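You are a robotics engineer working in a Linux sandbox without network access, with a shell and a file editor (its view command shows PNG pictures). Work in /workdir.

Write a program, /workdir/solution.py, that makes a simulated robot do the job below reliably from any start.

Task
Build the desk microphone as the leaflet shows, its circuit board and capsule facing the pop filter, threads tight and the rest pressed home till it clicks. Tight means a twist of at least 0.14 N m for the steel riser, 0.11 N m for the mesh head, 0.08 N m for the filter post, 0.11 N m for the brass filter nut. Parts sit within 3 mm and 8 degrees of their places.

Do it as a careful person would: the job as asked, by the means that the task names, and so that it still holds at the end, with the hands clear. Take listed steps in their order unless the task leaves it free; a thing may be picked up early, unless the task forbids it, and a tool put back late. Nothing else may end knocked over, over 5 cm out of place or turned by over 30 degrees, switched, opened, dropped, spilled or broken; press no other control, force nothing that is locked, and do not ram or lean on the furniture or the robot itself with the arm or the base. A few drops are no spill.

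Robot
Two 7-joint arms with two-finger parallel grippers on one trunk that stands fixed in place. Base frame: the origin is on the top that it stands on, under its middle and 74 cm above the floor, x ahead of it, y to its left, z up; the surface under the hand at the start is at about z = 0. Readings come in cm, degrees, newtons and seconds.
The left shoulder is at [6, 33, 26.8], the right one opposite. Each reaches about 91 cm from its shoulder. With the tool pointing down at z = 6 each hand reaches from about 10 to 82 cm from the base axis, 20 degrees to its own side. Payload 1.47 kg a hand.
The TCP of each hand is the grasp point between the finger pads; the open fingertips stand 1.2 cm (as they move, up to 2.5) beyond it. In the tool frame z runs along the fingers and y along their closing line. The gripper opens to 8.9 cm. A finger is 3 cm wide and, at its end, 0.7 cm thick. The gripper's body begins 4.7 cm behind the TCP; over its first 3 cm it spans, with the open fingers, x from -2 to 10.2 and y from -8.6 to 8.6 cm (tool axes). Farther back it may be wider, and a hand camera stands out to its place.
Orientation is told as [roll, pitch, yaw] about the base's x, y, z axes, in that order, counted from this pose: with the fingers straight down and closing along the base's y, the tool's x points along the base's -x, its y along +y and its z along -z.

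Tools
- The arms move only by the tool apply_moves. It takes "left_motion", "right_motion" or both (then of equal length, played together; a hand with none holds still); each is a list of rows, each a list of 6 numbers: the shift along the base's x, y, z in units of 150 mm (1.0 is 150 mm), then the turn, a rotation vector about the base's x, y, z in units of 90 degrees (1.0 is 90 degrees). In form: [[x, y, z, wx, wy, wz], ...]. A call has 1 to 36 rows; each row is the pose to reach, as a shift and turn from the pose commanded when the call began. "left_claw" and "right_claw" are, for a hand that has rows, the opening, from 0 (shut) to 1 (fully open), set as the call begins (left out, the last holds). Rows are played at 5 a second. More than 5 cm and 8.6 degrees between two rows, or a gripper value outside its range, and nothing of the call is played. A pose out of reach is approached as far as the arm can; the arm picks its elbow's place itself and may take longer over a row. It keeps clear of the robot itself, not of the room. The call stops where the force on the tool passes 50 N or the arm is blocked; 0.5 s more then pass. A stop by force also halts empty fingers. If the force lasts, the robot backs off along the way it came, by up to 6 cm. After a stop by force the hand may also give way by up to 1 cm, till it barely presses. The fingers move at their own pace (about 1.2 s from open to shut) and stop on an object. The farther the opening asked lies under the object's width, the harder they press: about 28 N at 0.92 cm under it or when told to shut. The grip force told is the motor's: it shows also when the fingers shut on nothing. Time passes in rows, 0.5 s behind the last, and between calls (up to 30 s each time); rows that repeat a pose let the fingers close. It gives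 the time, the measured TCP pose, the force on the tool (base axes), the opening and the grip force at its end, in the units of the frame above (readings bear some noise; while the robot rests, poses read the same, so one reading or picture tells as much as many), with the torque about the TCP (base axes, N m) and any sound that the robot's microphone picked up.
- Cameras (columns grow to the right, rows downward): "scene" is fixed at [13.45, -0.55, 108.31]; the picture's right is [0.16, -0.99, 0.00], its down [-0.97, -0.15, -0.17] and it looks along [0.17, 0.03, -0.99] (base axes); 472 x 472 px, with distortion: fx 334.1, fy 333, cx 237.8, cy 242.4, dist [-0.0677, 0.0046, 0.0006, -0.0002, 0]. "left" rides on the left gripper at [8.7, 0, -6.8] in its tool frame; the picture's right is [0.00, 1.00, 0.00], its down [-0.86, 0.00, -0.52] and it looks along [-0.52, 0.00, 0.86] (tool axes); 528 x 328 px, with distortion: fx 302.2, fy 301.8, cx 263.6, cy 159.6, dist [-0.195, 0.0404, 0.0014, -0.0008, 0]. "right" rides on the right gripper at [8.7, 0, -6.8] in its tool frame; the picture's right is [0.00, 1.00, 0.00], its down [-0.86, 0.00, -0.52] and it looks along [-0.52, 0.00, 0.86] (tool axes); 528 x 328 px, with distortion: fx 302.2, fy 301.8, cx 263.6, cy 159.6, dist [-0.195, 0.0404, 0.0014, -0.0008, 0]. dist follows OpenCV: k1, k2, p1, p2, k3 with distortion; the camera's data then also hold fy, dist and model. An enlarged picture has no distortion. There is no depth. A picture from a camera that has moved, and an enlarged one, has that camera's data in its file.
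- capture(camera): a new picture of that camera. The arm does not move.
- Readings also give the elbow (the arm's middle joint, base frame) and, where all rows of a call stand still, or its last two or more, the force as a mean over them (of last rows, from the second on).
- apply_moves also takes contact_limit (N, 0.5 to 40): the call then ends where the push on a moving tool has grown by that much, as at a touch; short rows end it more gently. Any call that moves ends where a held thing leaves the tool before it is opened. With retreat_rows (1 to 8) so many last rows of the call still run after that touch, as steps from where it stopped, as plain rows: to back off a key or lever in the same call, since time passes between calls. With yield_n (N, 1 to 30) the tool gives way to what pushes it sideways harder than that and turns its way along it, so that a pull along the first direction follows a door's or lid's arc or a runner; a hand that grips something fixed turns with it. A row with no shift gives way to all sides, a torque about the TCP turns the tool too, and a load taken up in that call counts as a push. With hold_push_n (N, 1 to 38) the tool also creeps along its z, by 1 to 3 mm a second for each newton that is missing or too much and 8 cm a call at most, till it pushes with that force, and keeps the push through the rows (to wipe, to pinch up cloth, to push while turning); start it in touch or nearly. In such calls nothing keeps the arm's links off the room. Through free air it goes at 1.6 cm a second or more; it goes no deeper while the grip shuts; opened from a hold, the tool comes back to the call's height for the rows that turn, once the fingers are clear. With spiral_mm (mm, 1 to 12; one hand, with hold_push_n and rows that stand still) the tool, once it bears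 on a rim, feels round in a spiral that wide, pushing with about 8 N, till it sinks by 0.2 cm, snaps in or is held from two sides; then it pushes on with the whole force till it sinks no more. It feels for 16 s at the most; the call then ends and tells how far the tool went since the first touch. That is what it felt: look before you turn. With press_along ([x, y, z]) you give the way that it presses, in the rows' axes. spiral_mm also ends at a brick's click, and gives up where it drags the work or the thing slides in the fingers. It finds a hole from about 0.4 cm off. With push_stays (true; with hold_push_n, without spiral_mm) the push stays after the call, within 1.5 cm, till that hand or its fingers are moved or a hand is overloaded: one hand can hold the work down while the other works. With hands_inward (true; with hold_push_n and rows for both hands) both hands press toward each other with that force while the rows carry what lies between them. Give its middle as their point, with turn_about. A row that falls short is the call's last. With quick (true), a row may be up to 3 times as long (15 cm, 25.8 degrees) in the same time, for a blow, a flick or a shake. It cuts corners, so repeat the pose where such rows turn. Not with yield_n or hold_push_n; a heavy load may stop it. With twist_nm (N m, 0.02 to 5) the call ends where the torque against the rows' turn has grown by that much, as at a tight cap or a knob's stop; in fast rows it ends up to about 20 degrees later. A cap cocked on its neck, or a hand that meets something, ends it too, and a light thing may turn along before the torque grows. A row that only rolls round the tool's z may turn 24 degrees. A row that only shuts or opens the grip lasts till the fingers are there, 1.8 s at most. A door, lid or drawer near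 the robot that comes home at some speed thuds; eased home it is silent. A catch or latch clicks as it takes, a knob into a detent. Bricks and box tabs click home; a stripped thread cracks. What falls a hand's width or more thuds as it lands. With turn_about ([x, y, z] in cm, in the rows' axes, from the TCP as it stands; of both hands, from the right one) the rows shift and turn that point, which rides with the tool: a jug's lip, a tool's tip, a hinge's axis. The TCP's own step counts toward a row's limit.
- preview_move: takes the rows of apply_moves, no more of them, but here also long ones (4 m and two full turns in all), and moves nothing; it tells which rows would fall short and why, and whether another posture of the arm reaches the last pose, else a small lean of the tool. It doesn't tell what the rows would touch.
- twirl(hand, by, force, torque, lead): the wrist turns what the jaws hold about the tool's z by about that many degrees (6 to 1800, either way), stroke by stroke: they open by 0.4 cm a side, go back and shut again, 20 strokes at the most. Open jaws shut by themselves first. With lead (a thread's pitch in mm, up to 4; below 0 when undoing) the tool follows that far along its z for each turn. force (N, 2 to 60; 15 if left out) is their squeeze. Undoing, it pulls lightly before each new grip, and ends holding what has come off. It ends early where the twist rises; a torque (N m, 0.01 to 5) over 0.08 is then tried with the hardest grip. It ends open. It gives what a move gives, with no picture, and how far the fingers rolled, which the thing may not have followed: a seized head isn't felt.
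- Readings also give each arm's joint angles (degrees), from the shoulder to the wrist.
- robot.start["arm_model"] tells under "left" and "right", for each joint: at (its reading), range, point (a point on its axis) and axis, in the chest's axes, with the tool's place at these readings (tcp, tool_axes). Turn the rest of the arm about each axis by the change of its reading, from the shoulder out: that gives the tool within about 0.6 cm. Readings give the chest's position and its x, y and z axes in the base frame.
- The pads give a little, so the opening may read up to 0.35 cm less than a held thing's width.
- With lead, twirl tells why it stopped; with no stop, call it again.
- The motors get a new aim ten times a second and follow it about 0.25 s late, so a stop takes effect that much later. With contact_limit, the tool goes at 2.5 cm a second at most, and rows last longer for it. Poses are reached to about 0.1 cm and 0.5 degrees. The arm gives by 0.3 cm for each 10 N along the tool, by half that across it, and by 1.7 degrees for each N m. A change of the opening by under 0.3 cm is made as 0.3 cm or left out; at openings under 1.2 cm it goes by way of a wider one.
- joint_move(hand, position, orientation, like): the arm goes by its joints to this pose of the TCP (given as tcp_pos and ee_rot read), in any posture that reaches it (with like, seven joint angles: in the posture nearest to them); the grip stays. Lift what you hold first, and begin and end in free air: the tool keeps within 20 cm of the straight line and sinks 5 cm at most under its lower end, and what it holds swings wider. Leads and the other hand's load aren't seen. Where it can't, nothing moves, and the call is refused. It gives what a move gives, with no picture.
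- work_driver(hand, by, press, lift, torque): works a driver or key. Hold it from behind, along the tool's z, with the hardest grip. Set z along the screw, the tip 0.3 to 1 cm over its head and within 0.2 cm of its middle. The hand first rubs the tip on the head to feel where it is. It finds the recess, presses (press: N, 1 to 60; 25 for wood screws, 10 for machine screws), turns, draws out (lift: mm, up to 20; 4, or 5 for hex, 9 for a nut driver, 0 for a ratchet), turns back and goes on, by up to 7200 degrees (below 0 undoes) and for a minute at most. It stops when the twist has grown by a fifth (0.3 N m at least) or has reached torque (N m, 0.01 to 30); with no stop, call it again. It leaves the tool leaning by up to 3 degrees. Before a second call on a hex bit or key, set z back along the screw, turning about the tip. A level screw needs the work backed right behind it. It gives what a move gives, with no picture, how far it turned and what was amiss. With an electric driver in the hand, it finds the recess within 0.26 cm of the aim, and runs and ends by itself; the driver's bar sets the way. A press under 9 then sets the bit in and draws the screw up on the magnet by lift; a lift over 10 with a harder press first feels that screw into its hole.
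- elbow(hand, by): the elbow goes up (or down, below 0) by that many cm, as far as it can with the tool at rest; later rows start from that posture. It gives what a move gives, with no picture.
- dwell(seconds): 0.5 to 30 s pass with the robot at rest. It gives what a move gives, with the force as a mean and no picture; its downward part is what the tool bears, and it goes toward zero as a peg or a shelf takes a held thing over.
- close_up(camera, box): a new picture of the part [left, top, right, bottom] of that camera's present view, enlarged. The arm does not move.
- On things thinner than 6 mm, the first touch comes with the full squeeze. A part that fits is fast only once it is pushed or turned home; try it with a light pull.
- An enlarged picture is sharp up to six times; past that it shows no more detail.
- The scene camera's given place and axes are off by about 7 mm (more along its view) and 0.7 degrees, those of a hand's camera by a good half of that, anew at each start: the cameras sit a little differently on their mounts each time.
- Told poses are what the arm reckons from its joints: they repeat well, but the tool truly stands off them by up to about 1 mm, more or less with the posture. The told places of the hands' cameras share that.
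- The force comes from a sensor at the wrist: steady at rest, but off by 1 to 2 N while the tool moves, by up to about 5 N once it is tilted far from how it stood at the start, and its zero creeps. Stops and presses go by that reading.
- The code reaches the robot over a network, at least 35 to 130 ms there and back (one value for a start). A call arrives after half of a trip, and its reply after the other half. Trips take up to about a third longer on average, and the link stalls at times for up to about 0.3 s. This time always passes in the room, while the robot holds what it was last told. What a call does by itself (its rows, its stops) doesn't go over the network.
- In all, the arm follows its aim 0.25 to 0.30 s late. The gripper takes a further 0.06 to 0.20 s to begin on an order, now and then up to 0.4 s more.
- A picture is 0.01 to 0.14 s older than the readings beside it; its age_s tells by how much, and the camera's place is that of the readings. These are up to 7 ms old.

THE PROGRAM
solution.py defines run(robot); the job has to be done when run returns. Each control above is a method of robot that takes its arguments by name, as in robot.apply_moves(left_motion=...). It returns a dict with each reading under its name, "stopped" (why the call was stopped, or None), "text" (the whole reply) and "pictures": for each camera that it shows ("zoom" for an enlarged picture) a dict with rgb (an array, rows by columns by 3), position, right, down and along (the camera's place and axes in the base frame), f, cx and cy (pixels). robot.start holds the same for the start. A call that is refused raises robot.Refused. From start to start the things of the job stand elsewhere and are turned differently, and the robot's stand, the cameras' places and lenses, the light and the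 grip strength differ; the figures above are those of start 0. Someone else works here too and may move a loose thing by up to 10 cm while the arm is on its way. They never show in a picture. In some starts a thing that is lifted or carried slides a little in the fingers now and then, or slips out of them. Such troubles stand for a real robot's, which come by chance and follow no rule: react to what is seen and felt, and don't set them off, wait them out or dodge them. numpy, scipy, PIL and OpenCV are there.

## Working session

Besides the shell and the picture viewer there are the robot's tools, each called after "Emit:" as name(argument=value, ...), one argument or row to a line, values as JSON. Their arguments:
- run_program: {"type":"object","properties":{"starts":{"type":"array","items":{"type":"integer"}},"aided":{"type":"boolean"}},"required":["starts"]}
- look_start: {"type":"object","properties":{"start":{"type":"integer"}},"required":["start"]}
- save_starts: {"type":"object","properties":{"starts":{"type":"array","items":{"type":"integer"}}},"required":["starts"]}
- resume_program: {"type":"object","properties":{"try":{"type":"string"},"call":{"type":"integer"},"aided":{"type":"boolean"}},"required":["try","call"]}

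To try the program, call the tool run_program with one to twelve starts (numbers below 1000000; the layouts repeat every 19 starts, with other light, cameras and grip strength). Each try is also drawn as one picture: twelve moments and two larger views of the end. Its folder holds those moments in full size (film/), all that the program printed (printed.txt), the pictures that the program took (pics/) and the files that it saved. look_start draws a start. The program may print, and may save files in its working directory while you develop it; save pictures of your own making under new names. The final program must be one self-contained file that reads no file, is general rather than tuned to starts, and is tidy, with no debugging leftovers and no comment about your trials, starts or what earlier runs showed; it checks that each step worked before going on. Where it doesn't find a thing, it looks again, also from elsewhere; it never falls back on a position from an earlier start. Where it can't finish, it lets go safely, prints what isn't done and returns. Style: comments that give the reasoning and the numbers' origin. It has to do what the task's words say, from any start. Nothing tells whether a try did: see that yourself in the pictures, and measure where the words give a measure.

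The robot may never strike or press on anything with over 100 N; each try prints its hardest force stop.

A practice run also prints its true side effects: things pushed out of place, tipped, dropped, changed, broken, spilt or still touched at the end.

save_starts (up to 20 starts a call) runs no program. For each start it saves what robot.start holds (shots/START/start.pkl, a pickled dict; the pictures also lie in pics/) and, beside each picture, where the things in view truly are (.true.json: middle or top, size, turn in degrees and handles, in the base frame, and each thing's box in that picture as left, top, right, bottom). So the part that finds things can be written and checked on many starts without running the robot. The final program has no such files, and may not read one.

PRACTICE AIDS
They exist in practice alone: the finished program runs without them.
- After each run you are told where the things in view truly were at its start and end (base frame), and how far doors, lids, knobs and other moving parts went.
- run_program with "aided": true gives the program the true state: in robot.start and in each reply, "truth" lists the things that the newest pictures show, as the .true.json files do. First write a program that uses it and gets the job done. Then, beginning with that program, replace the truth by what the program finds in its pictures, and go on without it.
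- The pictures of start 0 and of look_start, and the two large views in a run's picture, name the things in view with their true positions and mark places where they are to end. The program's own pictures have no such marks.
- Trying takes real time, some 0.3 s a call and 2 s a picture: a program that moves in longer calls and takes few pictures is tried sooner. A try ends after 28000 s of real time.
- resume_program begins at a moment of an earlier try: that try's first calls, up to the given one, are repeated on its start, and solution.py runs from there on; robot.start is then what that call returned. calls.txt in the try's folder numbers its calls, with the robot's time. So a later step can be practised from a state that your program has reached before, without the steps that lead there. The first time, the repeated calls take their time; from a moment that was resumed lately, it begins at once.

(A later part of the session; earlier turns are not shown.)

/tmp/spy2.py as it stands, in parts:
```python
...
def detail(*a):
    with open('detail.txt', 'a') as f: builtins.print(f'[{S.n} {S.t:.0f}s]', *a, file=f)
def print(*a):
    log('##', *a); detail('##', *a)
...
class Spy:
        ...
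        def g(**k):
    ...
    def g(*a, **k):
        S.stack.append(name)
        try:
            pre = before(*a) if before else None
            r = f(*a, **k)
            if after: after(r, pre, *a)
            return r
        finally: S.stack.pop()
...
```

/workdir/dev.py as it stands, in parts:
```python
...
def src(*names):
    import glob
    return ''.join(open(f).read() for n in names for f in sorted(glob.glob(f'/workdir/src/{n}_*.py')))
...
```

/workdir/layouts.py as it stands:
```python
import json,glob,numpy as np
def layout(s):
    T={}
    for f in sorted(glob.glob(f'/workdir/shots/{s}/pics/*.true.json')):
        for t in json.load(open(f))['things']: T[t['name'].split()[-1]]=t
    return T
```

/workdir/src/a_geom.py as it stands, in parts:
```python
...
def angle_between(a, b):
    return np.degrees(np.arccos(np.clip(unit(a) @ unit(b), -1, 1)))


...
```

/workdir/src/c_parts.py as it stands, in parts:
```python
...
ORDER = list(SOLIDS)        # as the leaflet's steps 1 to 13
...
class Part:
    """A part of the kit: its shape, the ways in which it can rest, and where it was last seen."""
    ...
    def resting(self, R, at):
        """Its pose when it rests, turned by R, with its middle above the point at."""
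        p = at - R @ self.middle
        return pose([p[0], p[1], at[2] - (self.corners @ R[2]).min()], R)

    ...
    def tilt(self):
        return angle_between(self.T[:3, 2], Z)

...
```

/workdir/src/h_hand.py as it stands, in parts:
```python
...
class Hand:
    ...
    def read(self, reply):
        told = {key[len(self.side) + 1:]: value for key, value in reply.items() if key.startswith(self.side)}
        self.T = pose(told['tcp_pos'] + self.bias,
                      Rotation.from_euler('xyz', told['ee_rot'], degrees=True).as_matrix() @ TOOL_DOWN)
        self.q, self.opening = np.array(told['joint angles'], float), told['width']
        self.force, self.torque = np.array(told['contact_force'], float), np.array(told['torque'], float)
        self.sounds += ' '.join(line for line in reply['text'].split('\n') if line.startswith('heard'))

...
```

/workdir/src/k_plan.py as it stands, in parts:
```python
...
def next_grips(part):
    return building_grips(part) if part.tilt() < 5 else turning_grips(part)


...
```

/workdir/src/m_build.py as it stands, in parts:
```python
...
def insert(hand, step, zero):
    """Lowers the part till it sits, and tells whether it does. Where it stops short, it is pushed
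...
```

Emit:
run_program(
  starts=[1,2,3,8,14,16,17,9],
  aided=true,
)

```text
start 1: the program ran to its end; ended at 777 s after 482 calls; force stops 0; side effects: none; picture: runs/035_start1/film.png
truly, at the start (base frame, cm): cast microphone foot middle [42.6, 23.4, 1.4], turned 80.0 degrees; circuit board middle [40.4, 47.5, 2.0], turned 36.0 degrees; blue body sleeve middle [26.0, 57.3, 2.5], turned -3.0 degrees; red trim ring middle [53.2, 6.7, 0.3], turned -71.0 degrees; pop filter middle [43.4, 9.1, 3.9], turned 101.0 degrees; steel riser middle [48.3, 51.7, 1.1], turned 106.0 degrees; shock mount middle [30.0, 39.7, 1.3], turned -138.0 degrees; microphone frame middle [30.7, 4.3, 2.0], turned 83.0 degrees; copper capsule deck middle [27.4, 26.4, 1.4], turned 99.0 degrees; gold capsule middle [20.3, -5.8, 0.7], turned -163.0 degrees; mesh head middle [46.2, -14.7, 2.1], turned 142.0 degrees; filter post middle [36.9, -0.2, 7.2], turned -83.0 degrees; leaflet middle [67.8, 33.6, 13.3], turned -88.0 degrees
truly, at the end (base frame, cm): cast microphone foot middle [42.4, 23.5, 1.4], turned 81.0 degrees; circuit board middle [40.4, 47.5, 2.0], turned 36.0 degrees; blue body sleeve middle [26.0, 57.3, 2.5], turned -3.0 degrees; red trim ring middle [53.2, 6.7, 0.3], turned -71.0 degrees; pop filter middle [39.8, 33.8, 17.7], turned 163.0 degrees; steel riser middle [48.3, 51.7, 1.1], turned 106.0 degrees; shock mount middle [30.0, 39.7, 1.3], turned -138.0 degrees; microphone frame middle [30.7, 4.3, 2.0], turned 83.0 degrees; copper capsule deck middle [27.4, 26.4, 1.4], turned 99.0 degrees; gold capsule middle [20.3, -5.8, 0.7], turned -163.0 degrees; mesh head middle [46.2, -14.7, 2.1], turned 142.0 degrees; filter post middle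 [38.8, 30.1, 8.8], turned 76.0 degrees; brass filter nut middle [38.8, 30.1, 15.6], turned -117.0 degrees
truly, parts that move: solder station heat knob turns from 0 (shut) to 270 (open) degrees: 0 at the start, 0 to 0 on the way, 0 at the end

start 2: the program ran to its end; ended at 548 s after 295 calls; force stops 0; side effects: none; picture: runs/035_start2/film.png
truly, at the start (base frame, cm): cast microphone foot middle [19.1, -13.2, 1.4], turned 15.0 degrees; circuit board middle [28.6, 7.8, 2.0], turned -63.0 degrees; blue body sleeve middle [33.1, 20.6, 2.5], turned 120.0 degrees; red trim ring middle [38.9, -48.4, 0.3], turned -51.0 degrees; pop filter middle [39.3, -0.6, 3.9], turned -100.0 degrees; shock mount middle [31.4, 30.9, 1.3], turned 39.0 degrees; microphone frame middle [43.4, -11.9, 2.0], turned -126.0 degrees; copper capsule deck middle [52.6, -7.0, 1.4], turned -47.0 degrees; gold capsule middle [22.7, -31.8, 0.7], turned 10.0 degrees; mesh head middle [34.4, -23.4, 2.1], turned -49.0 degrees; filter post middle [45.3, -20.3, 7.2], turned -53.0 degrees; brass filter nut middle [33.0, -13.7, 0.7], turned -132.0 degrees; solder station heat knob middle [58.0, -54.1, 2.8], turned to 0.0 degrees (shut 0.0, open 270.0); solder station middle [65.2, -60.2, 6.8], turned -100.0 degrees; leaflet middle [60.5, 20.1, 13.3], turned -86.0 degrees
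truly, at the end (base frame, cm): cast microphone foot middle [19.1, -13.2, 1.4], turned 15.0 degrees; circuit board middle [28.8, 8.9, 2.0], turned 118.0 degrees; blue body sleeve middle [33.1, 20.6, 2.5], turned 120.0 degrees; red trim ring middle [38.9, -48.4, 0.3], turned -51.0 degrees; pop filter middle [23.8, -11.7, 17.0], turned 3.0 degrees; steel riser middle [20.0, 15.0, 2.5], turned 77.0 degrees; shock mount middle [31.4, 30.9, 1.3], turned 39.0 degrees; microphone frame middle [37.9, 0.0, 3.3], turned -56.0 degrees; copper capsule deck middle [52.6, -7.0, 1.4], turned -47.0 degrees; gold capsule middle [22.7, -31.8, 0.7], turned 10.0 degrees; mesh head middle [41.0, -12.1, 2.8], turned -141.0 degrees; filter post middle [23.6, -7.2, 8.8], turned -38.0 degrees; brass filter nut middle [31.5, -11.8, 0.7], turned 178.0 degrees
truly, parts that move: solder station heat knob turns from 0 (shut) to 270 (open) degrees: 0 at the start, 0 to 0 on the way, 0 at the end

start 3: the program ran to its end; ended at 822 s after 502 calls; force stops 0; side effects: none; picture: runs/035_start3/film.png
truly, at the start (base frame, cm): cast microphone foot middle [36.4, 3.0, 1.4], turned 11.0 degrees; circuit board middle [46.6, 22.0, 2.0], turned 3.0 degrees; blue body sleeve middle [40.7, 40.5, 2.5], turned 154.0 degrees; red trim ring middle [8.7, -5.5, 0.3], turned 137.0 degrees; pop filter middle [38.7, -19.4, 3.9], turned 115.0 degrees; steel riser middle [18.8, 11.3, 1.1], turned 11.0 degrees; shock mount middle [34.9, 29.5, 1.3], turned -44.0 degrees; microphone frame middle [20.8, -2.8, 2.0], turned 64.0 degrees; copper capsule deck middle [53.5, -4.2, 1.4], turned 50.0 degrees; gold capsule middle [39.6, -27.6, 0.7], turned 169.0 degrees; mesh head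 middle [61.8, -4.2, 2.1], turned 28.0 degrees; filter post middle [45.3, -9.3, 7.2], turned -94.0 degrees; brass filter nut middle [29.3, -10.9, 0.7], turned -114.0 degrees; leaflet middle [63.3, 29.1, 13.3], turned -96.0 degrees
truly, at the end (base frame, cm): cast microphone foot middle [36.4, 3.1, 1.4], turned 12.0 degrees; circuit board middle [46.6, 22.0, 2.0], turned 3.0 degrees; blue body sleeve middle [40.7, 40.5, 2.5], turned 154.0 degrees; red trim ring middle [8.7, -5.5, 0.3], turned 137.0 degrees; pop filter middle [44.9, 9.9, 17.7], turned 104.0 degrees; steel riser middle [18.8, 11.3, 1.1], turned 11.0 degrees; shock mount middle [34.9, 29.5, 1.3], turned -44.0 degrees; microphone frame middle [20.8, -2.8, 2.0], turned 64.0 degrees; copper capsule deck middle [53.5, -4.2, 1.4], turned 50.0 degrees; gold capsule middle [39.6, -27.6, 0.7], turned 169.0 degrees; mesh head middle [61.8, -4.2, 2.1], turned 28.0 degrees; filter post middle [41.2, 8.8, 8.8], turned 14.0 degrees; brass filter nut middle [41.2, 8.8, 15.6], turned -34.0 degrees
truly, parts that move: solder station heat knob turns from 0 (shut) to 270 (open) degrees: 0 at the start, 0 to 0 on the way, 0 at the end

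start 8: the program ran to its end; ended at 767 s after 458 calls; force stops 0; side effects: none; picture: runs/035_start8/film.png
truly, at the start (base frame, cm): cast microphone foot middle [36.5, 10.7, 1.4], turned -107.0 degrees; circuit board middle [50.3, 44.7, 2.0], turned 59.0 degrees; blue body sleeve middle [35.1, 25.7, 2.5], turned -94.0 degrees; red trim ring middle [25.1, 26.5, 0.3], turned 70.0 degrees; pop filter middle [61.4, -11.4, 3.9], turned -34.0 degrees; steel riser middle [45.2, 37.8, 1.1], turned 2.0 degrees; shock mount middle [49.3, 53.7, 1.3], turned 77.0 degrees; microphone frame middle [43.3, 29.1, 2.0], turned 177.0 degrees; copper capsule deck middle [49.8, 4.5, 1.4], turned -177.0 degrees; gold capsule middle [53.7, -19.7, 0.7], turned 62.0 degrees; mesh head middle [34.8, -2.7, 2.1], turned -2.0 degrees; filter post middle [51.2, -1.6, 7.2], turned -67.0 degrees; brass filter nut middle [24.3, 6.1, 0.7], turned 103.0 degrees; leaflet middle [67.3, 30.7, 13.3], turned -88.0 degrees
truly, at the end (base frame, cm): cast microphone foot middle [36.6, 10.3, 1.4], turned -111.0 degrees; circuit board middle [50.3, 44.7, 2.0], turned 59.0 degrees; blue body sleeve middle [35.1, 25.7, 2.5], turned -94.0 degrees; red trim ring middle [25.1, 26.5, 0.3], turned 70.0 degrees; pop filter middle [37.4, -0.5, 17.7], turned -23.0 degrees; steel riser middle [45.2, 37.8, 1.1], turned 2.0 degrees; shock mount middle [49.3, 53.7, 1.3], turned 77.0 degrees; microphone frame middle [43.3, 29.1, 2.0], turned 177.0 degrees; copper capsule deck middle [49.8, 4.5, 1.4], turned -177.0 degrees; gold capsule middle [53.7, -19.7, 0.7], turned 62.0 degrees; mesh head middle [34.8, -2.7, 2.1], turned -2.0 degrees; filter post middle [38.8, 3.1, 8.8], turned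 5.0 degrees; brass filter nut middle [38.8, 3.1, 15.6], turned 147.0 degrees
truly, parts that move: solder station heat knob turns from 0 (shut) to 270 (open) degrees: 0 at the start, 0 to 0 on the way, 0 at the end

start 14: the program ran to its end; ended at 1435 s after 755 calls; force stops 0; side effects: none; picture: runs/035_start14/film.png
truly, at the start (base frame, cm): cast microphone foot middle [41.9, -0.4, 1.4], turned 175.0 degrees; circuit board middle [42.0, 10.5, 2.0], turned 28.0 degrees; blue body sleeve middle [22.9, 10.7, 2.5], turned -112.0 degrees; red trim ring middle [22.5, -34.4, 0.3], turned 178.0 degrees; pop filter middle [38.7, -20.0, 3.9], turned -164.0 degrees; steel riser middle [18.0, -2.3, 1.1], turned 83.0 degrees; shock mount middle [25.9, 41.7, 1.3], turned -147.0 degrees; microphone frame middle [45.1, 17.7, 2.0], turned -129.0 degrees; copper capsule deck middle [22.2, -12.5, 1.4], turned 18.0 degrees; gold capsule middle [49.1, -15.3, 0.7], turned -66.0 degrees; mesh head middle [27.0, -24.4, 2.1], turned -93.0 degrees; filter post middle [55.8, -2.0, 7.2], turned -113.0 degrees; brass filter nut middle [56.7, -27.7, 0.7], turned 164.0 degrees; leaflet middle [63.5, 25.3, 13.3], turned -88.0 degrees; solder station heat knob middle [63.0, -44.1, 2.8], turned to 0.0 degrees (shut 0.0, open 270.0)
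truly, at the end (base frame, cm): cast microphone foot middle [41.9, -0.5, 1.4], turned 175.0 degrees; circuit board middle [42.0, 10.5, 2.0], turned 28.0 degrees; blue body sleeve middle [22.9, 10.7, 2.5], turned -112.0 degrees; red trim ring middle [22.5, -34.4, 0.3], turned 178.0 degrees; pop filter middle [31.7, -4.3, 17.7], turned -95.0 degrees; steel riser middle [18.0, -2.3, 1.1], turned 83.0 degrees; shock mount middle [25.9, 41.7, 1.3], turned -147.0 degrees; microphone frame middle [45.1, 17.7, 2.0], turned -129.0 degrees; copper capsule deck middle [22.2, -12.5, 1.4], turned 18.0 degrees; gold capsule middle [49.1, -15.3, 0.7], turned -66.0 degrees; mesh head middle [27.0, -24.4, 2.1], turned -93.0 degrees; filter post middle [35.6, -4.6, 8.9], turned 9.0 degrees; brass filter nut middle [35.6, -4.6, 15.6], turned -4.0 degrees
truly, parts that move: solder station heat knob turns from 0 (shut) to 270 (open) degrees: 0 at the start, 0 to 0 on the way, 0 at the end

start 16: the program ran to its end; ended at 805 s after 474 calls; force stops 0; side effects: none; picture: runs/035_start16/film.png
truly, at the start (base frame, cm): cast microphone foot middle [31.4, -3.7, 1.4], turned -138.0 degrees; circuit board middle [23.9, 18.7, 2.0], turned 77.0 degrees; blue body sleeve middle [35.2, 20.5, 2.5], turned 84.0 degrees; red trim ring middle [25.2, -28.6, 0.3], turned -110.0 degrees; pop filter middle [48.7, -16.8, 3.9], turned 104.0 degrees; steel riser middle [48.4, 2.2, 1.1], turned -149.0 degrees; shock mount middle [41.6, 28.8, 1.3], turned -58.0 degrees; microphone frame middle [21.8, 33.6, 2.0], turned -26.0 degrees; copper capsule deck middle [33.0, -26.8, 1.4], turned 74.0 degrees; gold capsule middle [43.8, -26.1, 0.7], turned 94.0 degrees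; mesh head middle [64.3, -8.8, 2.1], turned 75.0 degrees; filter post middle [55.1, -6.8, 7.2], turned -83.0 degrees; brass filter nut middle [28.9, -20.1, 0.7], turned -36.0 degrees; leaflet middle [67.9, 25.9, 13.3], turned -90.0 degrees; solder station heat knob middle [63.0, -44.1, 2.8], turned to 0.0 degrees (shut 0.0, open 270.0); solder station middle [70.2, -50.2, 6.8], turned -100.0 degrees
truly, at the end (base frame, cm): cast microphone foot middle [31.4, -4.1, 1.4], turned -140.0 degrees; circuit board middle [23.9, 18.7, 2.0], turned 77.0 degrees; blue body sleeve middle [35.2, 20.5, 2.5], turned 84.0 degrees; red trim ring middle [25.2, -28.6, 0.3], turned -110.0 degrees; pop filter middle [26.6, -13.7, 17.7], turned -56.0 degrees; steel riser middle [48.4, 2.2, 1.1], turned -149.0 degrees; shock mount middle [41.6, 28.8, 1.3], turned -58.0 degrees; microphone frame middle [21.8, 33.6, 2.0], turned -26.0 degrees; copper capsule deck middle [33.0, -26.8, 1.4], turned 74.0 degrees; gold capsule middle [43.8, -26.1, 0.7], turned 94.0 degrees; mesh head middle [64.3, -8.8, 2.1], turned 75.0 degrees; filter post middle [29.8, -11.4, 8.8], turned -12.0 degrees; brass filter nut middle [29.8, -11.4, 15.6], turned 67.0 degrees
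truly, parts that move: solder station heat knob turns from 0 (shut) to 270 (open) degrees: 0 at the start, 0 to 0 on the way, 0 at the end

start 17: the program ran to its end; ended at 610 s after 383 calls; force stops 0; side effects: none; picture: runs/035_start17/film.png
truly, at the start (base frame, cm): cast microphone foot middle [24.4, 9.2, 1.4], turned 3.0 degrees; circuit board middle [17.0, 24.1, 2.0], turned 0.0 degrees; blue body sleeve middle [9.2, 7.4, 2.5], turned -33.0 degrees; red trim ring middle [38.3, 6.3, 0.3], turned -65.0 degrees; pop filter middle [48.2, -23.1, 3.9], turned 130.0 degrees; steel riser middle [41.8, -0.1, 1.1], turned 174.0 degrees; shock mount middle [49.5, 33.2, 1.3], turned 142.0 degrees; microphone frame middle [38.1, 18.9, 2.0], turned -28.0 degrees; copper capsule deck middle [23.1, -2.7, 1.4], turned -21.0 degrees; gold capsule middle [31.3, -4.5, 0.7], turned 44.0 degrees; mesh head middle [8.9, -8.0, 2.1], turned -77.0 degrees; filter post middle [48.1, -6.3, 7.2], turned -122.0 degrees; brass filter nut middle [49.0, -40.5, 0.7], turned 136.0 degrees; leaflet middle [67.0, 16.5, 13.3], turned -93.0 degrees
truly, at the end (base frame, cm): cast microphone foot middle [24.6, 9.4, 1.4], turned 1.0 degrees; circuit board middle [17.0, 24.1, 2.0], turned 0.0 degrees; blue body sleeve middle [9.2, 7.4, 2.5], turned -33.0 degrees; red trim ring middle [38.3, 6.3, 0.3], turned -65.0 degrees; pop filter middle [30.5, 10.1, 17.7], turned -1.0 degrees; steel riser middle [41.8, -0.1, 1.1], turned 174.0 degrees; shock mount middle [49.5, 33.2, 1.3], turned 142.0 degrees; microphone frame middle [38.1, 18.9, 2.0], turned -28.0 degrees; copper capsule deck middle [23.1, -2.7, 1.4], turned -21.0 degrees; gold capsule middle [31.3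, -4.5, 0.7], turned 44.0 degrees; mesh head middle [8.9, -8.0, 2.1], turned -77.0 degrees; filter post middle [30.4, 14.1, 8.8], turned -111.0 degrees; brass filter nut middle [30.4, 14.1, 15.6], turned -128.0 degrees
truly, parts that move: solder station heat knob turns from 0 (shut) to 270 (open) degrees: 0 at the start, 0 to 0 on the way, 0 at the end

start 9: the program ran to its end; ended at 838 s after 490 calls; force stops 0; side effects: none; picture: runs/035_start9/film.png
truly, at the start (base frame, cm): cast microphone foot middle [17.3, -13.1, 1.4], turned -12.0 degrees; circuit board middle [32.5, 8.3, 2.0], turned -14.0 degrees; blue body sleeve middle [44.7, 40.3, 2.5], turned 61.0 degrees; red trim ring middle [21.7, -26.6, 0.3], turned -137.0 degrees; pop filter middle [24.4, -34.9, 3.9], turned -74.0 degrees; steel riser middle [45.6, -14.3, 1.1], turned 86.0 degrees; shock mount middle [18.6, 14.7, 1.3], turned 78.0 degrees; microphone frame middle [11.5, 0.6, 2.0], turned -86.0 degrees; copper capsule deck middle [11.4, -25.3, 1.4], turned 85.0 degrees; gold capsule middle [44.5, -32.2, 0.7], turned -129.0 degrees; mesh head middle [27.5, -46.9, 2.1], turned -44.0 degrees; filter post middle [41.9, -24.8, 7.2], turned -74.0 degrees; brass filter nut middle [30.5, -18.2, 0.7], turned -62.0 degrees; leaflet middle [63.2, 10.6, 13.3], turned -90.0 degrees; solder station heat knob middle [58.0, -54.1, 2.8], turned to 0.0 degrees (shut 0.0, open 270.0); solder station middle [65.2, -60.2, 6.8], turned -100.0 degrees
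truly, at the end (base frame, cm): cast microphone foot middle [17.4, -13.2, 1.4], turned -12.0 degrees; circuit board middle [32.5, 8.3, 2.0], turned -14.0 degrees; blue body sleeve middle [44.7, 40.3, 2.5], turned 61.0 degrees; red trim ring middle [21.7, -26.6, 0.3], turned -137.0 degrees; pop filter middle [23.3, -13.8, 17.7], turned -12.0 degrees; steel riser middle [45.6, -14.3, 1.1], turned 86.0 degrees; shock mount middle [18.6, 14.7, 1.3], turned 78.0 degrees; microphone frame middle [11.5, 0.6, 2.0], turned -86.0 degrees; copper capsule deck middle [11.4, -25.3, 1.4], turned 85.0 degrees; gold capsule middle [44.6, -32.2, 0.7], turned -118.0 degrees; mesh head middle [27.5, -46.9, 2.1], turned -44.0 degrees; filter post middle [24.1, -9.9, 8.8], turned -59.0 degrees; brass filter nut middle [24.1, -9.9, 15.6], turned -111.0 degrees
truly, parts that move: solder station heat knob turns from 0 (shut) to 270 (open) degrees: 0 at the start, 0 to 0 on the way, 0 at the end
```

```bash
cd /workdir && for s in 1 2 3 8 9 14 16 17; do echo "== $s"; awk '/TAKE filter/,0' runs/035_start$s/log.txt | grep -E "##|inserted|filter_error|CRASH|Error" | cut -c1-110 | head -22; done
```

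```text
== 1
[141 233s]    inserted True in 3 calls; z 0.24 [-0.1  -0.08 -0.02] tilt 0.4/1 yaw 0.1
[145 237s] ## seated filter 0.63
[170 273s]    inserted True in 3 calls; z -0.04 [-0.1   0.11  0.04] tilt 0.3/0
[335 541s] ## nut turned 2183 twist 0.13
[339 545s] ## seated filter 0.47
[339 545s]    filter_error 4.4 (5.0, 0)
[373 601s] ## nut turned 2140 twist 0.24
[377 605s] ## seated filter 0.49
[377 605s]    filter_error 5.1 (5.0, 0)
[398 644s] ## Setback: the nut has fallen off its thread.
[481 773s] ## Not done: the nut can't be found.
== 2
[141 218s]    inserted True in 3 calls; z 0.03 [-0.2   0.04  0.18] tilt 0.2/2 yaw -0.0
[145 222s] ## seated filter 0.56
[163 250s] ## Setback: the nut slipped out of the fingers.
[176 280s] ## Setback: the frame has been moved.
[221 381s] ## Setback: the head slipped out of the fingers.
[292 536s] ## Not done: there is no way to take the nut.
== 3
[140 233s]    inserted True in 3 calls; z 0.02 [-0.03 -0.05  0.2 ] tilt 0.3/2 yaw 0.1
[144 237s] ## seated filter 0.56
[168 270s]    inserted True in 3 calls; z -0.03 [0.08 0.05 0.03] tilt 0.6/0
[330 530s] ## nut turned 2187 twist 0.15
[334 534s] ## seated filter 0.49
[334 534s]    filter_error -4.0 (-3.0, 0)
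[368 588s] ## nut turned 2153 twist 0.16
[372 592s] ## seated filter 0.54
[372 592s]    filter_error -3.4 (-4.0, 0)
[395 632s] ## Setback: the nut has fallen off its thread.
[501 816s] ## Not done: the nut can't be found.
== 8
[144 233s]    inserted True in 3 calls; z 0.07 [-0.06 -0.06  0.05] tilt 0.4/1 yaw -0.1
[148 238s] ## seated filter 0.66
[172 286s]    inserted True in 4 calls; z -0.14 [ 0.06 -0.1   0.14] tilt 0.0/0
[331 536s] ## nut turned 2186 twist 0.12
[335 539s] ## seated filter 0.56
[335 539s]    filter_error -4.8 (-5.0, 0)
[356 576s] ## Setback: the nut has fallen off its thread.
[457 762s] ## Not done: the nut can't be found.
== 9
[209 379s] ## Setback: the deck has been moved.
[252 455s]    inserted True in 3 calls; z 0.08 [-0.12 -0.08  0.23] tilt 0.3/2 yaw -0.3
[256 459s] ## seated filter 0.67
[279 491s]    inserted True in 3 calls; z -0.03 [-0.25  0.01  0.03] tilt 0.2/0
[436 754s] ## nut turned 2165 twist 0.12
[440 758s] ## seated filter 0.52
[440 758s]    filter_error -18.5 (-19.0, 0)
[483 828s] ## nut turned 2172 twist 0.19
[487 832s] ## seated filter 0.54
[487 832s]    filter_error 0.1 (0.0, 0)
== 14
[165 301s]    inserted True in 3 calls; z 0.14 [-0.04  0.03  0.08] tilt 0.4/1 yaw 0.1
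[169 305s] ## seated filter 0.63
[192 340s]    inserted True in 3 calls; z -0.01 [ 0.04 -0.09  0.01] tilt 0.1/0
[349 602s] ## nut turned 2185 twist 0.12
[353 606s] ## seated filter 0.54
[353 606s]    filter_error -12.5 (-12.0, 0)
[374 645s] ## Setback: the nut has fallen off its thread.
[399 690s] ## Setback: the nut has been moved.
[423 735s] ## Setback: the nut has been moved.
[446 789s] ## Setback: the nut has been moved.
[469 833s] ## Setback: the nut has been moved.
[492 884s] ## Setback: the nut has been moved.
[517 930s] ## Setback: the nut has been moved.
[540 982s] ## Setback: the nut has been moved.
[562 1024s] ## Setback: the nut has been moved.
[618 1141s] ## Setback: the nut has been moved.
[639 1186s] ## Setback: the nut has been moved.
[662 1236s] ## Setback: the nut has been moved.
[685 1286s] ## Setback: the nut has been moved.
[708 1335s] ## Setback: the nut has been moved.
[731 1385s] ## Setback: the nut has been moved.
[754 1429s] ## Setback: the nut has been moved.
== 16
[156 265s]    inserted True in 3 calls; z 0.10 [-0.17  0.02 -0.08] tilt 0.4/1 yaw 0.2
[160 269s] ## seated filter 0.66
[184 312s]    inserted True in 4 calls; z -0.08 [-0.1  -0.03  0.08] tilt 0.8/0
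[357 600s] ## nut turned 2207 twist 0.12
[361 603s] ## seated filter 0.49
[361 603s]    filter_error 2.1 (2.0, 0)
[383 642s] ## Setback: the nut has fallen off its thread.
[473 799s] ## Not done: the nut can't be found.
== 17
[151 235s]    inserted True in 6 calls; z 0.14 [-0.12  0.2   0.06] tilt 0.0/2 yaw -0.3
[155 239s] ## seated filter 0.61
[179 291s]    inserted True in 4 calls; z -0.10 [-0.06  0.15  0.1 ] tilt 0.6/0
[359 577s] ## nut turned 2174 twist 0.13
[363 581s] ## seated filter 0.49
[363 581s]    filter_error -1.6 (-2.0, 0)
[376 600s] ## nut turned 2182 twist 0.17
[380 603s] ## seated filter 0.51
[380 603s]    filter_error -2.0 (-2.0, 0)
```

```bash
cd /workdir && cat > nd.py <<'E'
import re,sys
run,a,b=sys.argv[1],int(sys.argv[2]),int(sys.argv[3])
for l in open(f'runs/{run}/detail.txt'):
    m0=re.match(r'\[(\d+)',l)
    if m0 and a<=int(m0[1])<=b:
        m=re.match(r'\[(\d+) \d+s\] (\S+) . . (\d+) (\{.*\}) \[(.*?)\] \[(.*?)\] F \[(.*?)\] tz (\S+) w (\S+) \| (.*?\]|None) (\S+) (\S+)(.*)',l)
        if m: print(m[1],m[2][:7],m[3],'P' if 'hold' in m[4] else ' ',' '.join('%.1f'%float(x) for x in m[5].split()),'yaw',m[6].split()[-1],'F',' '.join(m[7].split()),'tz',m[8],'w',m[9],m[10].replace(' ',''),m[11],m[12],re.sub(r'stopped in row (\d+).{14}',r'stop\1',m[13])[:70])
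        else: print(l.strip()[:150])
E
python3 nd.py 035_start8 328 356; python3 nd.py 035_start1 339 362
```

```text
328 draw_up 3   38.9 3.3 18.0 yaw 169.3 F 0.4 0.4 0.4 tz 0.1 w 1.96 [38.9,3.3,15.6] 58.0 0   pf [(-87.0, 0), (-115.0, 0)]
329 draw_up 3   38.9 3.3 18.0 yaw 167.9 F 0.2 0.7 0.5 tz 0.09 w 1.96 [38.9,3.3,15.6] 56.0 0   pf [(-87.0, 0), (-115.0, 0)]
330 draw_up 3   38.9 3.3 18.0 yaw 165.7 F 0.1 0.6 0.4 tz 0.12 w 1.96 [38.9,3.3,15.6] 54.0 0   pf [(-87.0, 0), (-115.0, 0)]
331 build_i 1   38.9 3.3 17.9 yaw 165.6 F 0.2 0.5 0.2 tz 0.01 w 2.89 [38.9,3.3,15.6] 54.0 0   pf [(-87.0, 0), (-115.0, 0)]
[331 536s] ## nut turned 2186 twist 0.12
332 build_i 7   38.9 3.3 24.8 yaw 165.7 F -0.3 0.3 0.4 tz 0.01 w 2.89 [38.9,3.3,15.6] 54.0 0   pf [(-87.0, 0), (-115.0, 0)]
333 filter_ 1   38.9 3.3 24.8 yaw 165.6 F 0.2 0.8 0.1 tz 0.01 w 7.18 [38.9,3.3,15.6] 54.0 0   pf [(-87.0, 0), (-115.0, 0)]
[335 539s] ## seated filter 0.56
337 build_i 1   38.9 3.3 24.8 yaw 165.6 F 0. 0.8 0.2 tz 0.01 w 2.96 [38.9,3.3,15.6] 54.0 0   pf [(-87.0, 0), (-115.0, 0)]
338 regrip 12   38.9 3.4 18.0 yaw 131.3 F 0.3 0.4 0.3 tz 0.01 w 2.96 [38.9,3.3,15.6] 54.0 0   pf [(-87.0, 0), (-115.0, 0)]
339 regrip 1   38.9 3.3 18.0 yaw 131.3 F 0.2 0.2 0.4 tz 0.0 w 2.04 [38.9,3.3,15.6] 54.0 0   pf [(-87.0, 0), (-115.0, 0)]
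340 back_of 9   38.9 3.3 18.0 yaw -168.6 F -0.5 0.9 0.8 tz 0.02 w 2.04 [38.9,3.3,15.6] 114.0 0   pf [(-27.0, 0), (-55.0, 0)]
341 regrip 1   38.9 3.3 18.0 yaw -168.6 F 0.2 0.7 0.6 tz 0.01 w 2.96 [38.9,3.3,15.6] 114.0 0   pf [(-27.0, 0), (-55.0, 0)]
342 regrip 6   39.0 3.2 17.9 yaw 151.4 F 0.4 0.7 0.4 tz 0.01 w 2.92 [38.9,3.3,15.6] 91.0 0   pf [(-50.0, 0), (-78.0, 0)]
343 regrip 1   39.0 3.2 17.9 yaw 151.4 F 0.1 0.5 0.4 tz 0.02 w 2.04 [38.9,3.3,15.6] 91.0 0   pf [(-50.0, 0), (-78.0, 0)]
344 back_of 6   39.0 3.3 17.9 yaw -168.4 F 0.3 1.1 0.8 tz 0.01 w 1.96 [38.9,3.3,15.6] 126.0 0   pf [(-15.0, 0), (-43.0, 0)]
345 build_i 1   39.0 3.3 17.9 yaw -168.4 F 0.4 0.5 0.6 tz 0.0 w 2.89 [38.9,3.3,15.6] 126.0 0   pf [(-15.0, 0), (-43.0, 0)]
346 build_i 7   38.9 3.3 24.8 yaw -168.4 F 0.3 0.7 0.3 tz 0.0 w 2.89 [38.9,3.3,15.6] 126.0 0   pf [(-15.0, 0), (-43.0, 0)]
347 build_i 5   39.0 3.3 24.8 yaw 165.2 F 0.5 0.7 0.9 tz 0.0 w 5.96 [38.9,3.3,15.6] 126.0 0   pf [(-15.0, 0), (-43.0, 0)]
348 build_i 6   33.8 5.1 20.4 yaw 160.3 F 0.4 0.4 0.7 tz 0.0 w 5.96 [38.9,3.3,15.6] 126.0 0   pf [(-15.0, 0), (-43.0, 0)]
349 build_i 1   33.8 5.1 20.4 yaw 160.3 F 0.4 0.3 0.5 tz 0.01 w 0.0 [38.9,3.3,15.6] 126.0 0   pf [(-15.0, 0), (-43.0, 0)]
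350 build_i 0   33.8 5.1 20.4 yaw 160.3 F 0.4 0.4 0.6 tz 0.0 w 0.0 [38.9,3.3,15.6] 126.0 0   pf [(-15.0, 0), (-43.0, 0)]
351 build_i 1   33.8 5.1 20.4 yaw 160.3 F 0.4 0.5 0.7 tz 0.0 w 3.0 [38.9,3.3,15.6] 126.0 0   pf [(-15.0, 0), (-43.0, 0)]
352 build_i 6   39.0 3.2 24.8 yaw 165.4 F 0.2 0.6 0.6 tz 0.01 w 3.0 [38.9,3.3,15.6] 126.0 0   pf [(-15.0, 0), (-43.0, 0)]
353 build_i 1   38.9 3.3 24.8 yaw 165.4 F 0.2 0.8 0.8 tz 0.01 w 3.0 [38.9,3.3,15.6] 126.0 0   pf [(-15.0, 0), (-43.0, 0)]
354 regrip 12   39.0 3.4 18.5 yaw -168.5 F 2.2 1.6 8.9 tz 0.01 w 3.03 [38.9,3.3,15.6] 145.0 0   pf [(4.0, 0), (-25.0, 0)]
355 regrip 1   39.1 3.3 18.8 yaw -168.7 F 1. -2.7 13.3 tz 0.0 w 0.0 [38.9,3.4,15.6] 144.0 0   pf [(2.0, 0), (-26.0, 0)]
356 regrip 1   39.1 3.5 18.8 yaw -168.6 F 2.4 6.2 -0.3 tz -0.01 w 2.81 [38.9,3.3,15.6] 148.0 0   pf [(6.0, 0), (-22.0, 1)]
[356 576s] ## Setback: the nut has fallen off its thread.
[339 545s] ## seated filter 0.47
341 build_i 1   38.7 29.8 24.8 yaw -170.8 F 0. -0.1 -0.6 tz 0.02 w 3.01 [38.8,29.9,15.6] 170.0 0   pf [(-1.0, 0), (86.0, 0)]
342 regrip 13   38.7 29.8 18.0 yaw 141. F 0. 0.1 -0.3 tz 0.02 w 3.01 [38.8,29.9,15.6] 170.0 0   pf [(-1.0, 0), (86.0, 0)]
343 regrip 1   38.7 29.9 17.9 yaw 141.1 F 1.4 2.3 -0.3 tz 0.06 w 2.0 [38.8,29.9,15.6] 170.0 0   pf [(-1.0, 0), (86.0, 0)]
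344 back_of 9   38.7 29.8 17.9 yaw -159.1 F 2.1 2.6 -0.3 tz 0.02 w 1.92 [38.8,29.9,15.6] -136.0 0   pf [(53.0, 0), (141.0, 0)]
345 regrip 1   38.6 29.8 17.9 yaw -159.1 F -0.1 0.1 -0.1 tz 0.02 w 3.07 [38.8,29.9,15.6] -136.0 0   pf [(53.0, 0), (141.0, 0)]
346 regrip 6   38.7 29.9 17.9 yaw 161.3 F -1.8 1.1 -0.3 tz 0.06 w 3.07 [38.8,29.9,15.6] -165.0 0   pf [(24.0, 0), (112.0, 0)]
347 regrip 1   38.8 29.8 18.0 yaw 160.9 F 0.5 0.6 -0.3 tz 0.06 w 2.03 [38.8,29.9,15.6] -168.0 0   pf [(21.0, 0), (108.0, 0)]
348 back_of 6   38.8 29.9 18.0 yaw -159. F -0.4 0.1 -0.2 tz 0.04 w 1.95 [38.8,29.9,15.6] -134.0 0   pf [(55.0, 0), (142.0, 0)]
349 build_i 1   38.8 29.9 18.0 yaw -159. F -0.1 0.2 -0.4 tz 0.03 w 2.96 [38.8,29.9,15.6] -135.0 0   pf [(55.0, 0), (142.0, 0)]
350 build_i 7   38.8 29.8 24.8 yaw -159. F -0.3 0.2 -0.1 tz 0.01 w 2.96 [38.8,29.9,15.6] -135.0 0   pf [(55.0, 0), (142.0, 0)]
351 build_i 3   38.7 29.8 24.8 yaw -170.7 F -0.1 0.2 -0.2 tz 0.01 w 5.95 [38.8,29.9,15.6] -135.0 0   pf [(55.0, 0), (142.0, 0)]
352 build_i 7   43.5 29.1 20.3 yaw 171.7 F 0. 0.2 -0.1 tz 0.01 w 5.95 [38.8,29.9,15.6] -135.0 0   pf [(55.0, 0), (142.0, 0)]
353 build_i 1   43.5 29.1 20.3 yaw 171.7 F -0.1 0.1 -0.2 tz 0.02 w 0.0 [38.8,29.9,15.6] -135.0 0   pf [(55.0, 0), (142.0, 0)]
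354 build_i 0   43.5 29.1 20.3 yaw 171.7 F 0. 0. -0.2 tz 0.01 w 0.0 [38.8,29.9,15.6] -135.0 0   pf [(55.0, 0), (142.0, 0)]
355 build_i 1   43.5 29.1 20.3 yaw 171.7 F 0. 0.2 -0.1 tz 0.01 w 3.01 [38.8,29.9,15.6] -135.0 0   pf [(55.0, 0), (142.0, 0)]
356 build_i 7   38.6 29.8 24.8 yaw -171. F -0.1 0.1 -0.3 tz 0.01 w 3.01 [38.8,29.9,15.6] -135.0 0   pf [(55.0, 0), (142.0, 0)]
357 build_i 1   38.7 29.8 24.8 yaw -171. F 0. 0.2 -0.3 tz 0.0 w 3.01 [38.8,29.9,15.6] -135.0 0   pf [(55.0, 0), (142.0, 0)]
358 regrip 11   38.9 29.8 18.0 yaw -158.8 F -0.1 0.1 -0.3 tz 0.02 w 3.01 [38.8,29.9,15.6] -143.0 0   pf [(46.0, 0), (134.0, 0)]
359 regrip 1   38.8 29.9 18.0 yaw -158.8 F -1.1 2.3 0.3 tz 0.0 w 2.0 [38.8,29.9,15.6] -143.0 0   pf [(47.0, 0), (134.0, 0)]
360 run_dow 12 P 38.8 29.8 17.9 yaw 167.8 F 0.2 1.2 0.2 tz -0.05 w 1.95 [38.8,29.9,15.6] -171.0 0  stop8the torque grew by the amount asked; the pf [(19.0, 0), (106.0, 
361 regrip 1   38.8 29.8 17.9 yaw 167.8 F -0.1 0.2 -0.2 tz 0.01 w 2.96 [38.8,29.9,15.6] -171.0 0   pf [(19.0, 0), (106.0, 0)]
362 regrip 6   38.8 29.9 17.9 yaw -158.8 F -0.1 0.1 -0.4 tz 0.01 w 2.96 [38.8,29.9,15.6] -171.0 0   pf [(19.0, 0), (106.0, 0)]
```

```bash
cd /workdir && awk '/TAKE nut/,0' runs/035_start2/log.txt | cut -c1-170 | head -60; echo; awk '/fallen/,0' runs/035_start14/log.txt | cut -c1-150 | head -14
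```

```text
[145 222s] TAKE nut right next_grips at [ 32.9 -13.6   3. ] yaw -140 lean 0 w 2.00/3.80
[154 235s]    identify [ 10. -19.] None
[157 240s]    confirm nut True 10 1.36 [ 0.02 -0.01 -0.  ] tilt 0.0/0
[160 247s]    taken w 2.08 [ 0. -0. -0.] tilt 0.0/0
[162 248s]    STOP stopped in row 5 (right hand): the held thing left the tool; the commanded pose is now the measured one build_in/carry
[163 250s] ## Setback: the nut slipped out of the fingers.
[169 259s]    identify [ 31. -12.] nut 0.99 [-0.18 -0.11 -0.  ] tilt 180.0/180
[169 259s] TAKE frame right next_grips at [ 43.9 -11.2   3. ] yaw 53 lean 24 w 3.90/5.70
[174 280s]    MOVES frame [43.4, -11.9, 2.0] -> [42.2, -17.3, 1.9] tilt 90 take
[176 280s]    confirm frame False 1 1.17 [-5.12  2.25 -0.04] tilt 90.0/90
[176 280s] ## Setback: the frame has been moved.
[182 288s]    identify [ 42. -17.] frame 1.09 [-0.12  0.07  0.05] tilt 90.0/90
[182 288s] TAKE frame right next_grips at [ 42.5 -16.6   3. ] yaw 55 lean 24 w 3.89/5.02
[187 302s]    confirm frame True 1 0.98 [ 0.08  0.02 -0.05] tilt 90.0/90
[190 306s]    confirm frame True 1 0.98 [ 0.05 -0.03 -0.05] tilt 90.0/90
[191 306s]    confirm frame True 10 0.99 [ 0.06 -0.03 -0.05] tilt 90.0/90
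[194 315s]    taken w 3.84 [ 0.02  0.04 -0.07] tilt 90.0/90
[203 341s]    put down ['[ 0.1 -0.   0. ] tilt 0.0/0 yaw 7.7[38. -0.  3.]']
[203 341s] TAKE head right next_grips at [ 34.9 -24.1   3. ] yaw -228 lean 35 w 4.06/5.86
[211 357s]    identify [11. -2.] None
[214 362s]    confirm head True 10 1.04 [-0.   -0.09  0.07] tilt 90.0/90
[217 371s]    taken w 4.08 [ 0.07 -0.    0.07] tilt 89.9/90
[220 379s]    STOP stopped in row 4 (right hand): the held thing left the tool; the commanded pose is now the measured one put_down/carry
[221 381s] ## Setback: the head slipped out of the fingers.
[229 395s]    identify [ 36. -22.] head 0.90 [-0.11 -0.13 -0.07] tilt 90.0/90
[229 395s] TAKE head right next_grips at [ 35.6 -20.8   3. ] yaw -138 lean 35 w 4.06/5.86
[234 408s]    identify [  8. -13.] None
[237 414s]    confirm head True 10 0.96 [0.01 0.04 0.07] tilt 90.0/90
[240 422s]    taken w 4.04 [ 0.04 -0.01 -0.08] tilt 90.0/90
[249 443s]    put down ['[ 0.    0.1  -0.05] tilt 0.0/0[ 41. -12.   3.]']
[249 443s] TAKE riser left next_grips at [20.8  4.3  3. ] yaw -224 lean 24 w 2.20/3.50
[260 465s]    confirm riser True 10 1.05 [0.06 0.01 0.  ] tilt 90.0/90
[263 472s]    taken w 2.21 [-0.   -0.04  0.05] tilt 90.0/90
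[270 491s]    put down ['[0. 0. 0.] tilt 0.0/0[20. 15.  3.]']
[270 491s] TAKE board left next_grips at [28.4  7.5  2.7] yaw -152 lean 0 w 1.60/3.40
[280 508s]    confirm board True 10 1.20 [-0.13  0.04  0.  ] tilt 0.0/0 yaw 0.3
[283 516s]    taken w 1.6 [-0.12 -0.02 -0.01] tilt 0.0/0 yaw 0.3
[292 536s]    put down ['[0.2 0.1 0. ] tilt 0.0/0 yaw -0.7[29.  9.  2.]']
[292 536s] ## Not done: there is no way to take the nut.
[295 548s] FINAL riser [10.1 28.  -1.6] t0; mount [25.2 40.4 -5.6] t0; frame [23.5  8.9 -7.3] t0 y-71; board [17.  19.8 -9.8] t0 y-77; sleeve [24.2 30.  -9.3] t0; deck [ 
[295 548s] END real 589 s cpu 109 s 75 views

[374 645s] ## Setback: the nut has fallen off its thread.
[380 652s]    confirm foot True 1 1.04 [-0.15  0.12  0.12] tilt 0.3/0 yaw -0.0
[381 652s]    identify [25. -3.] None
[391 680s]    identify [ 40. -15.] nut 0.71 [  4.14  -9.44 -14.55] tilt 57.0/0
[391 680s] TAKE nut right next_grips at [ 40.9 -13.    2.9] yaw -140 lean 12 w 2.08/3.88
[397 690s]    confirm nut False 1 0.71 [-2.87  9.92 14.54] tilt 57.0/0
[398 690s]    identify [13. -1.] None
[399 690s]    identify [23. -3.] None
[399 690s] ## Setback: the nut has been moved.
[402 695s]    confirm foot True 1 1.04 [-0.13  0.15  0.13] tilt 0.3/0 yaw -0.0
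[403 695s]    identify [25. -3.] None
[415 725s]    identify [ 40. -15.] nut 0.70 [  4.21  -9.53 -14.55] tilt 57.0/0
[415 725s] TAKE nut right next_grips at [ 41.  -13.1   2.9] yaw -138 lean 12 w 2.08/3.88
[421 735s]    confirm nut False 1 0.70 [-3.28  9.88 14.55] tilt 57.0/0
```

```bash
cd /workdir && cat plansim.py | head -40; cat > /tmp/t.py <<'E'
from dev import *
exec(src(*'abcdefghijklm'))
for name in ORDER[1:]:
    P=Part(name); out=[]
    for R in P.rests[1:]:
        P.T=P.resting(R,np.array([35.,0,0])); g=next_grips(P)
        best=max(g,key=lambda g:g.merit) if g else None
        out.append('%.0f:%d%s'%(P.tilt(),len(g),'' if not g else '(%.1f->%.0f)'%(best.merit,angle_between(best.R[:,2],Z))))
    print(name,' '.join(out))
E
OMP_NUM_THREADS=1 timeout 550 python3 -c "import sys; sys.path.insert(0,'.'); exec(open('/tmp/t.py').read())"
```

```text
# offline planner test on true layouts (no vision, no physics)
from dev import *
from layouts import layout
import sys,time,types
exec(src(*'abcdefghijk'))
def fake(s):
    st=pickle.load(open(f'shots/{s}/start.pkl','rb')); r=types.SimpleNamespace(start=st); b=Bench(r); L=layout(s)
    if s==1: L['nut']=dict(centre=[19,-13,.7],yaw=0,tilt=0)
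    for P in [b.foot]+b.loose:
        t=L.get(P.name)
        if t is None: t=dict(centre=[45,-40,1],yaw=0,tilt=90*(P.name=='riser'))
        c=np.array([*t['centre'][:2],0.])
        if P.name=='foot': R=rot(Z,t['yaw']); P.T=pose(c-R@[1.9,1,0],R)
        else: P.T=P.resting(rot(Z,t['yaw']*(P.name in ROLLS or t['tilt']>0))@min(P.rests,key=lambda R:abs(angle_between(R[:,2],Z)-t['tilt'])),c)
    C=b.clutter; cells=C.cells; f=cells[...,0]>76
    for n in ('leaflet','station'):
        if n in L:
            t=L[n]; l=(cells-[*t['centre'][:2],0])@rot(Z,t['yaw']); m=(abs(l[...,0])<t['size'][0]/2)&(abs(l[...,1])<t['size'][1]/2)&(l[...,2]<t['size'][2])
            if n=='leaflet': m&=l[...,2]<(l[...,1]+t['size'][1]/2)*26.5/13+1
            f|=m
    C.filled=f; C.balls=balls(cells[f&~binary_erosion(f,border_value=1)],0.8*CELL)
    return b
if __name__=='__main__':
  for s in map(int,sys.argv[1:]):
    b=fake(s); out=[]; t00=time.time()
    for part in list(b.loose):
        for it in range(4):
            t0=time.time(); up=part.tilt()<5; kind='B' if up else 'T'
            plan=plan_taking(b,part,next_grips,seat_goals if up else bench_goals)
            if plan is None: kind='S'; plan=plan_taking(b,part,shifting_grips,bench_goals)
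            if plan is None: out.append(f'{part.name}:FAIL({time.time()-t0:.0f}s)'); break
            h=plan.hand; load=Load(part,inv(plan.grip.T)@part.T,plan.grip.width,plan.grip.R)
            q=traced(h.chain,plan.q,plan.descent+way(plan.descent[-1],plan.grip.T),np.array([[0,0,99,0.]]))
            if q is None: out.append('NOTRACE'); q=h.postures(plan.grip.T)[0]
            w=next(carry_ways(b,h,q,plan.grip.T,load,(seat_goals if kind=='B' else bench_goals)(b,h,load),40),None)
            if w is None: out.append(f'{part.name}:NOCARRY'); break
            dt=time.time()-t0
            out.append(f"{part.name[:3]}:{kind}{h.side[0]}"+(f"[{(len(w[1])-2)*SPIN}]" if len(w[1])>2 else '')+(f'({dt:.0f}s)' if dt>3 else ''))
            if kind=='B': break
            part.T=w[1][-1]@load.G
riser 90:3(1.6->0)
mount 180:12(-1.6->79) 90:3(1.1->0)
frame 90:3(1.9->0) 90:3(1.9->0) 90:3(1.9->0) 90:3(1.9->0) 90:3(1.9->0) 90:3(1.9->0)
board 99:0 90:0
sleeve 90:6(2.5->0)
deck 148:1(-0.9->47)
capsule 99:2(0.7->0) 180:12(-3.9->79)
ring 
head 180:12(-1.5->79) 90:3(2.5->0)
post 94:3(1.6->0)
filter 97:2(1.0->0) 97:2(1.0->0)
nut 180:0 57:2(1.1->0) 90:0
```

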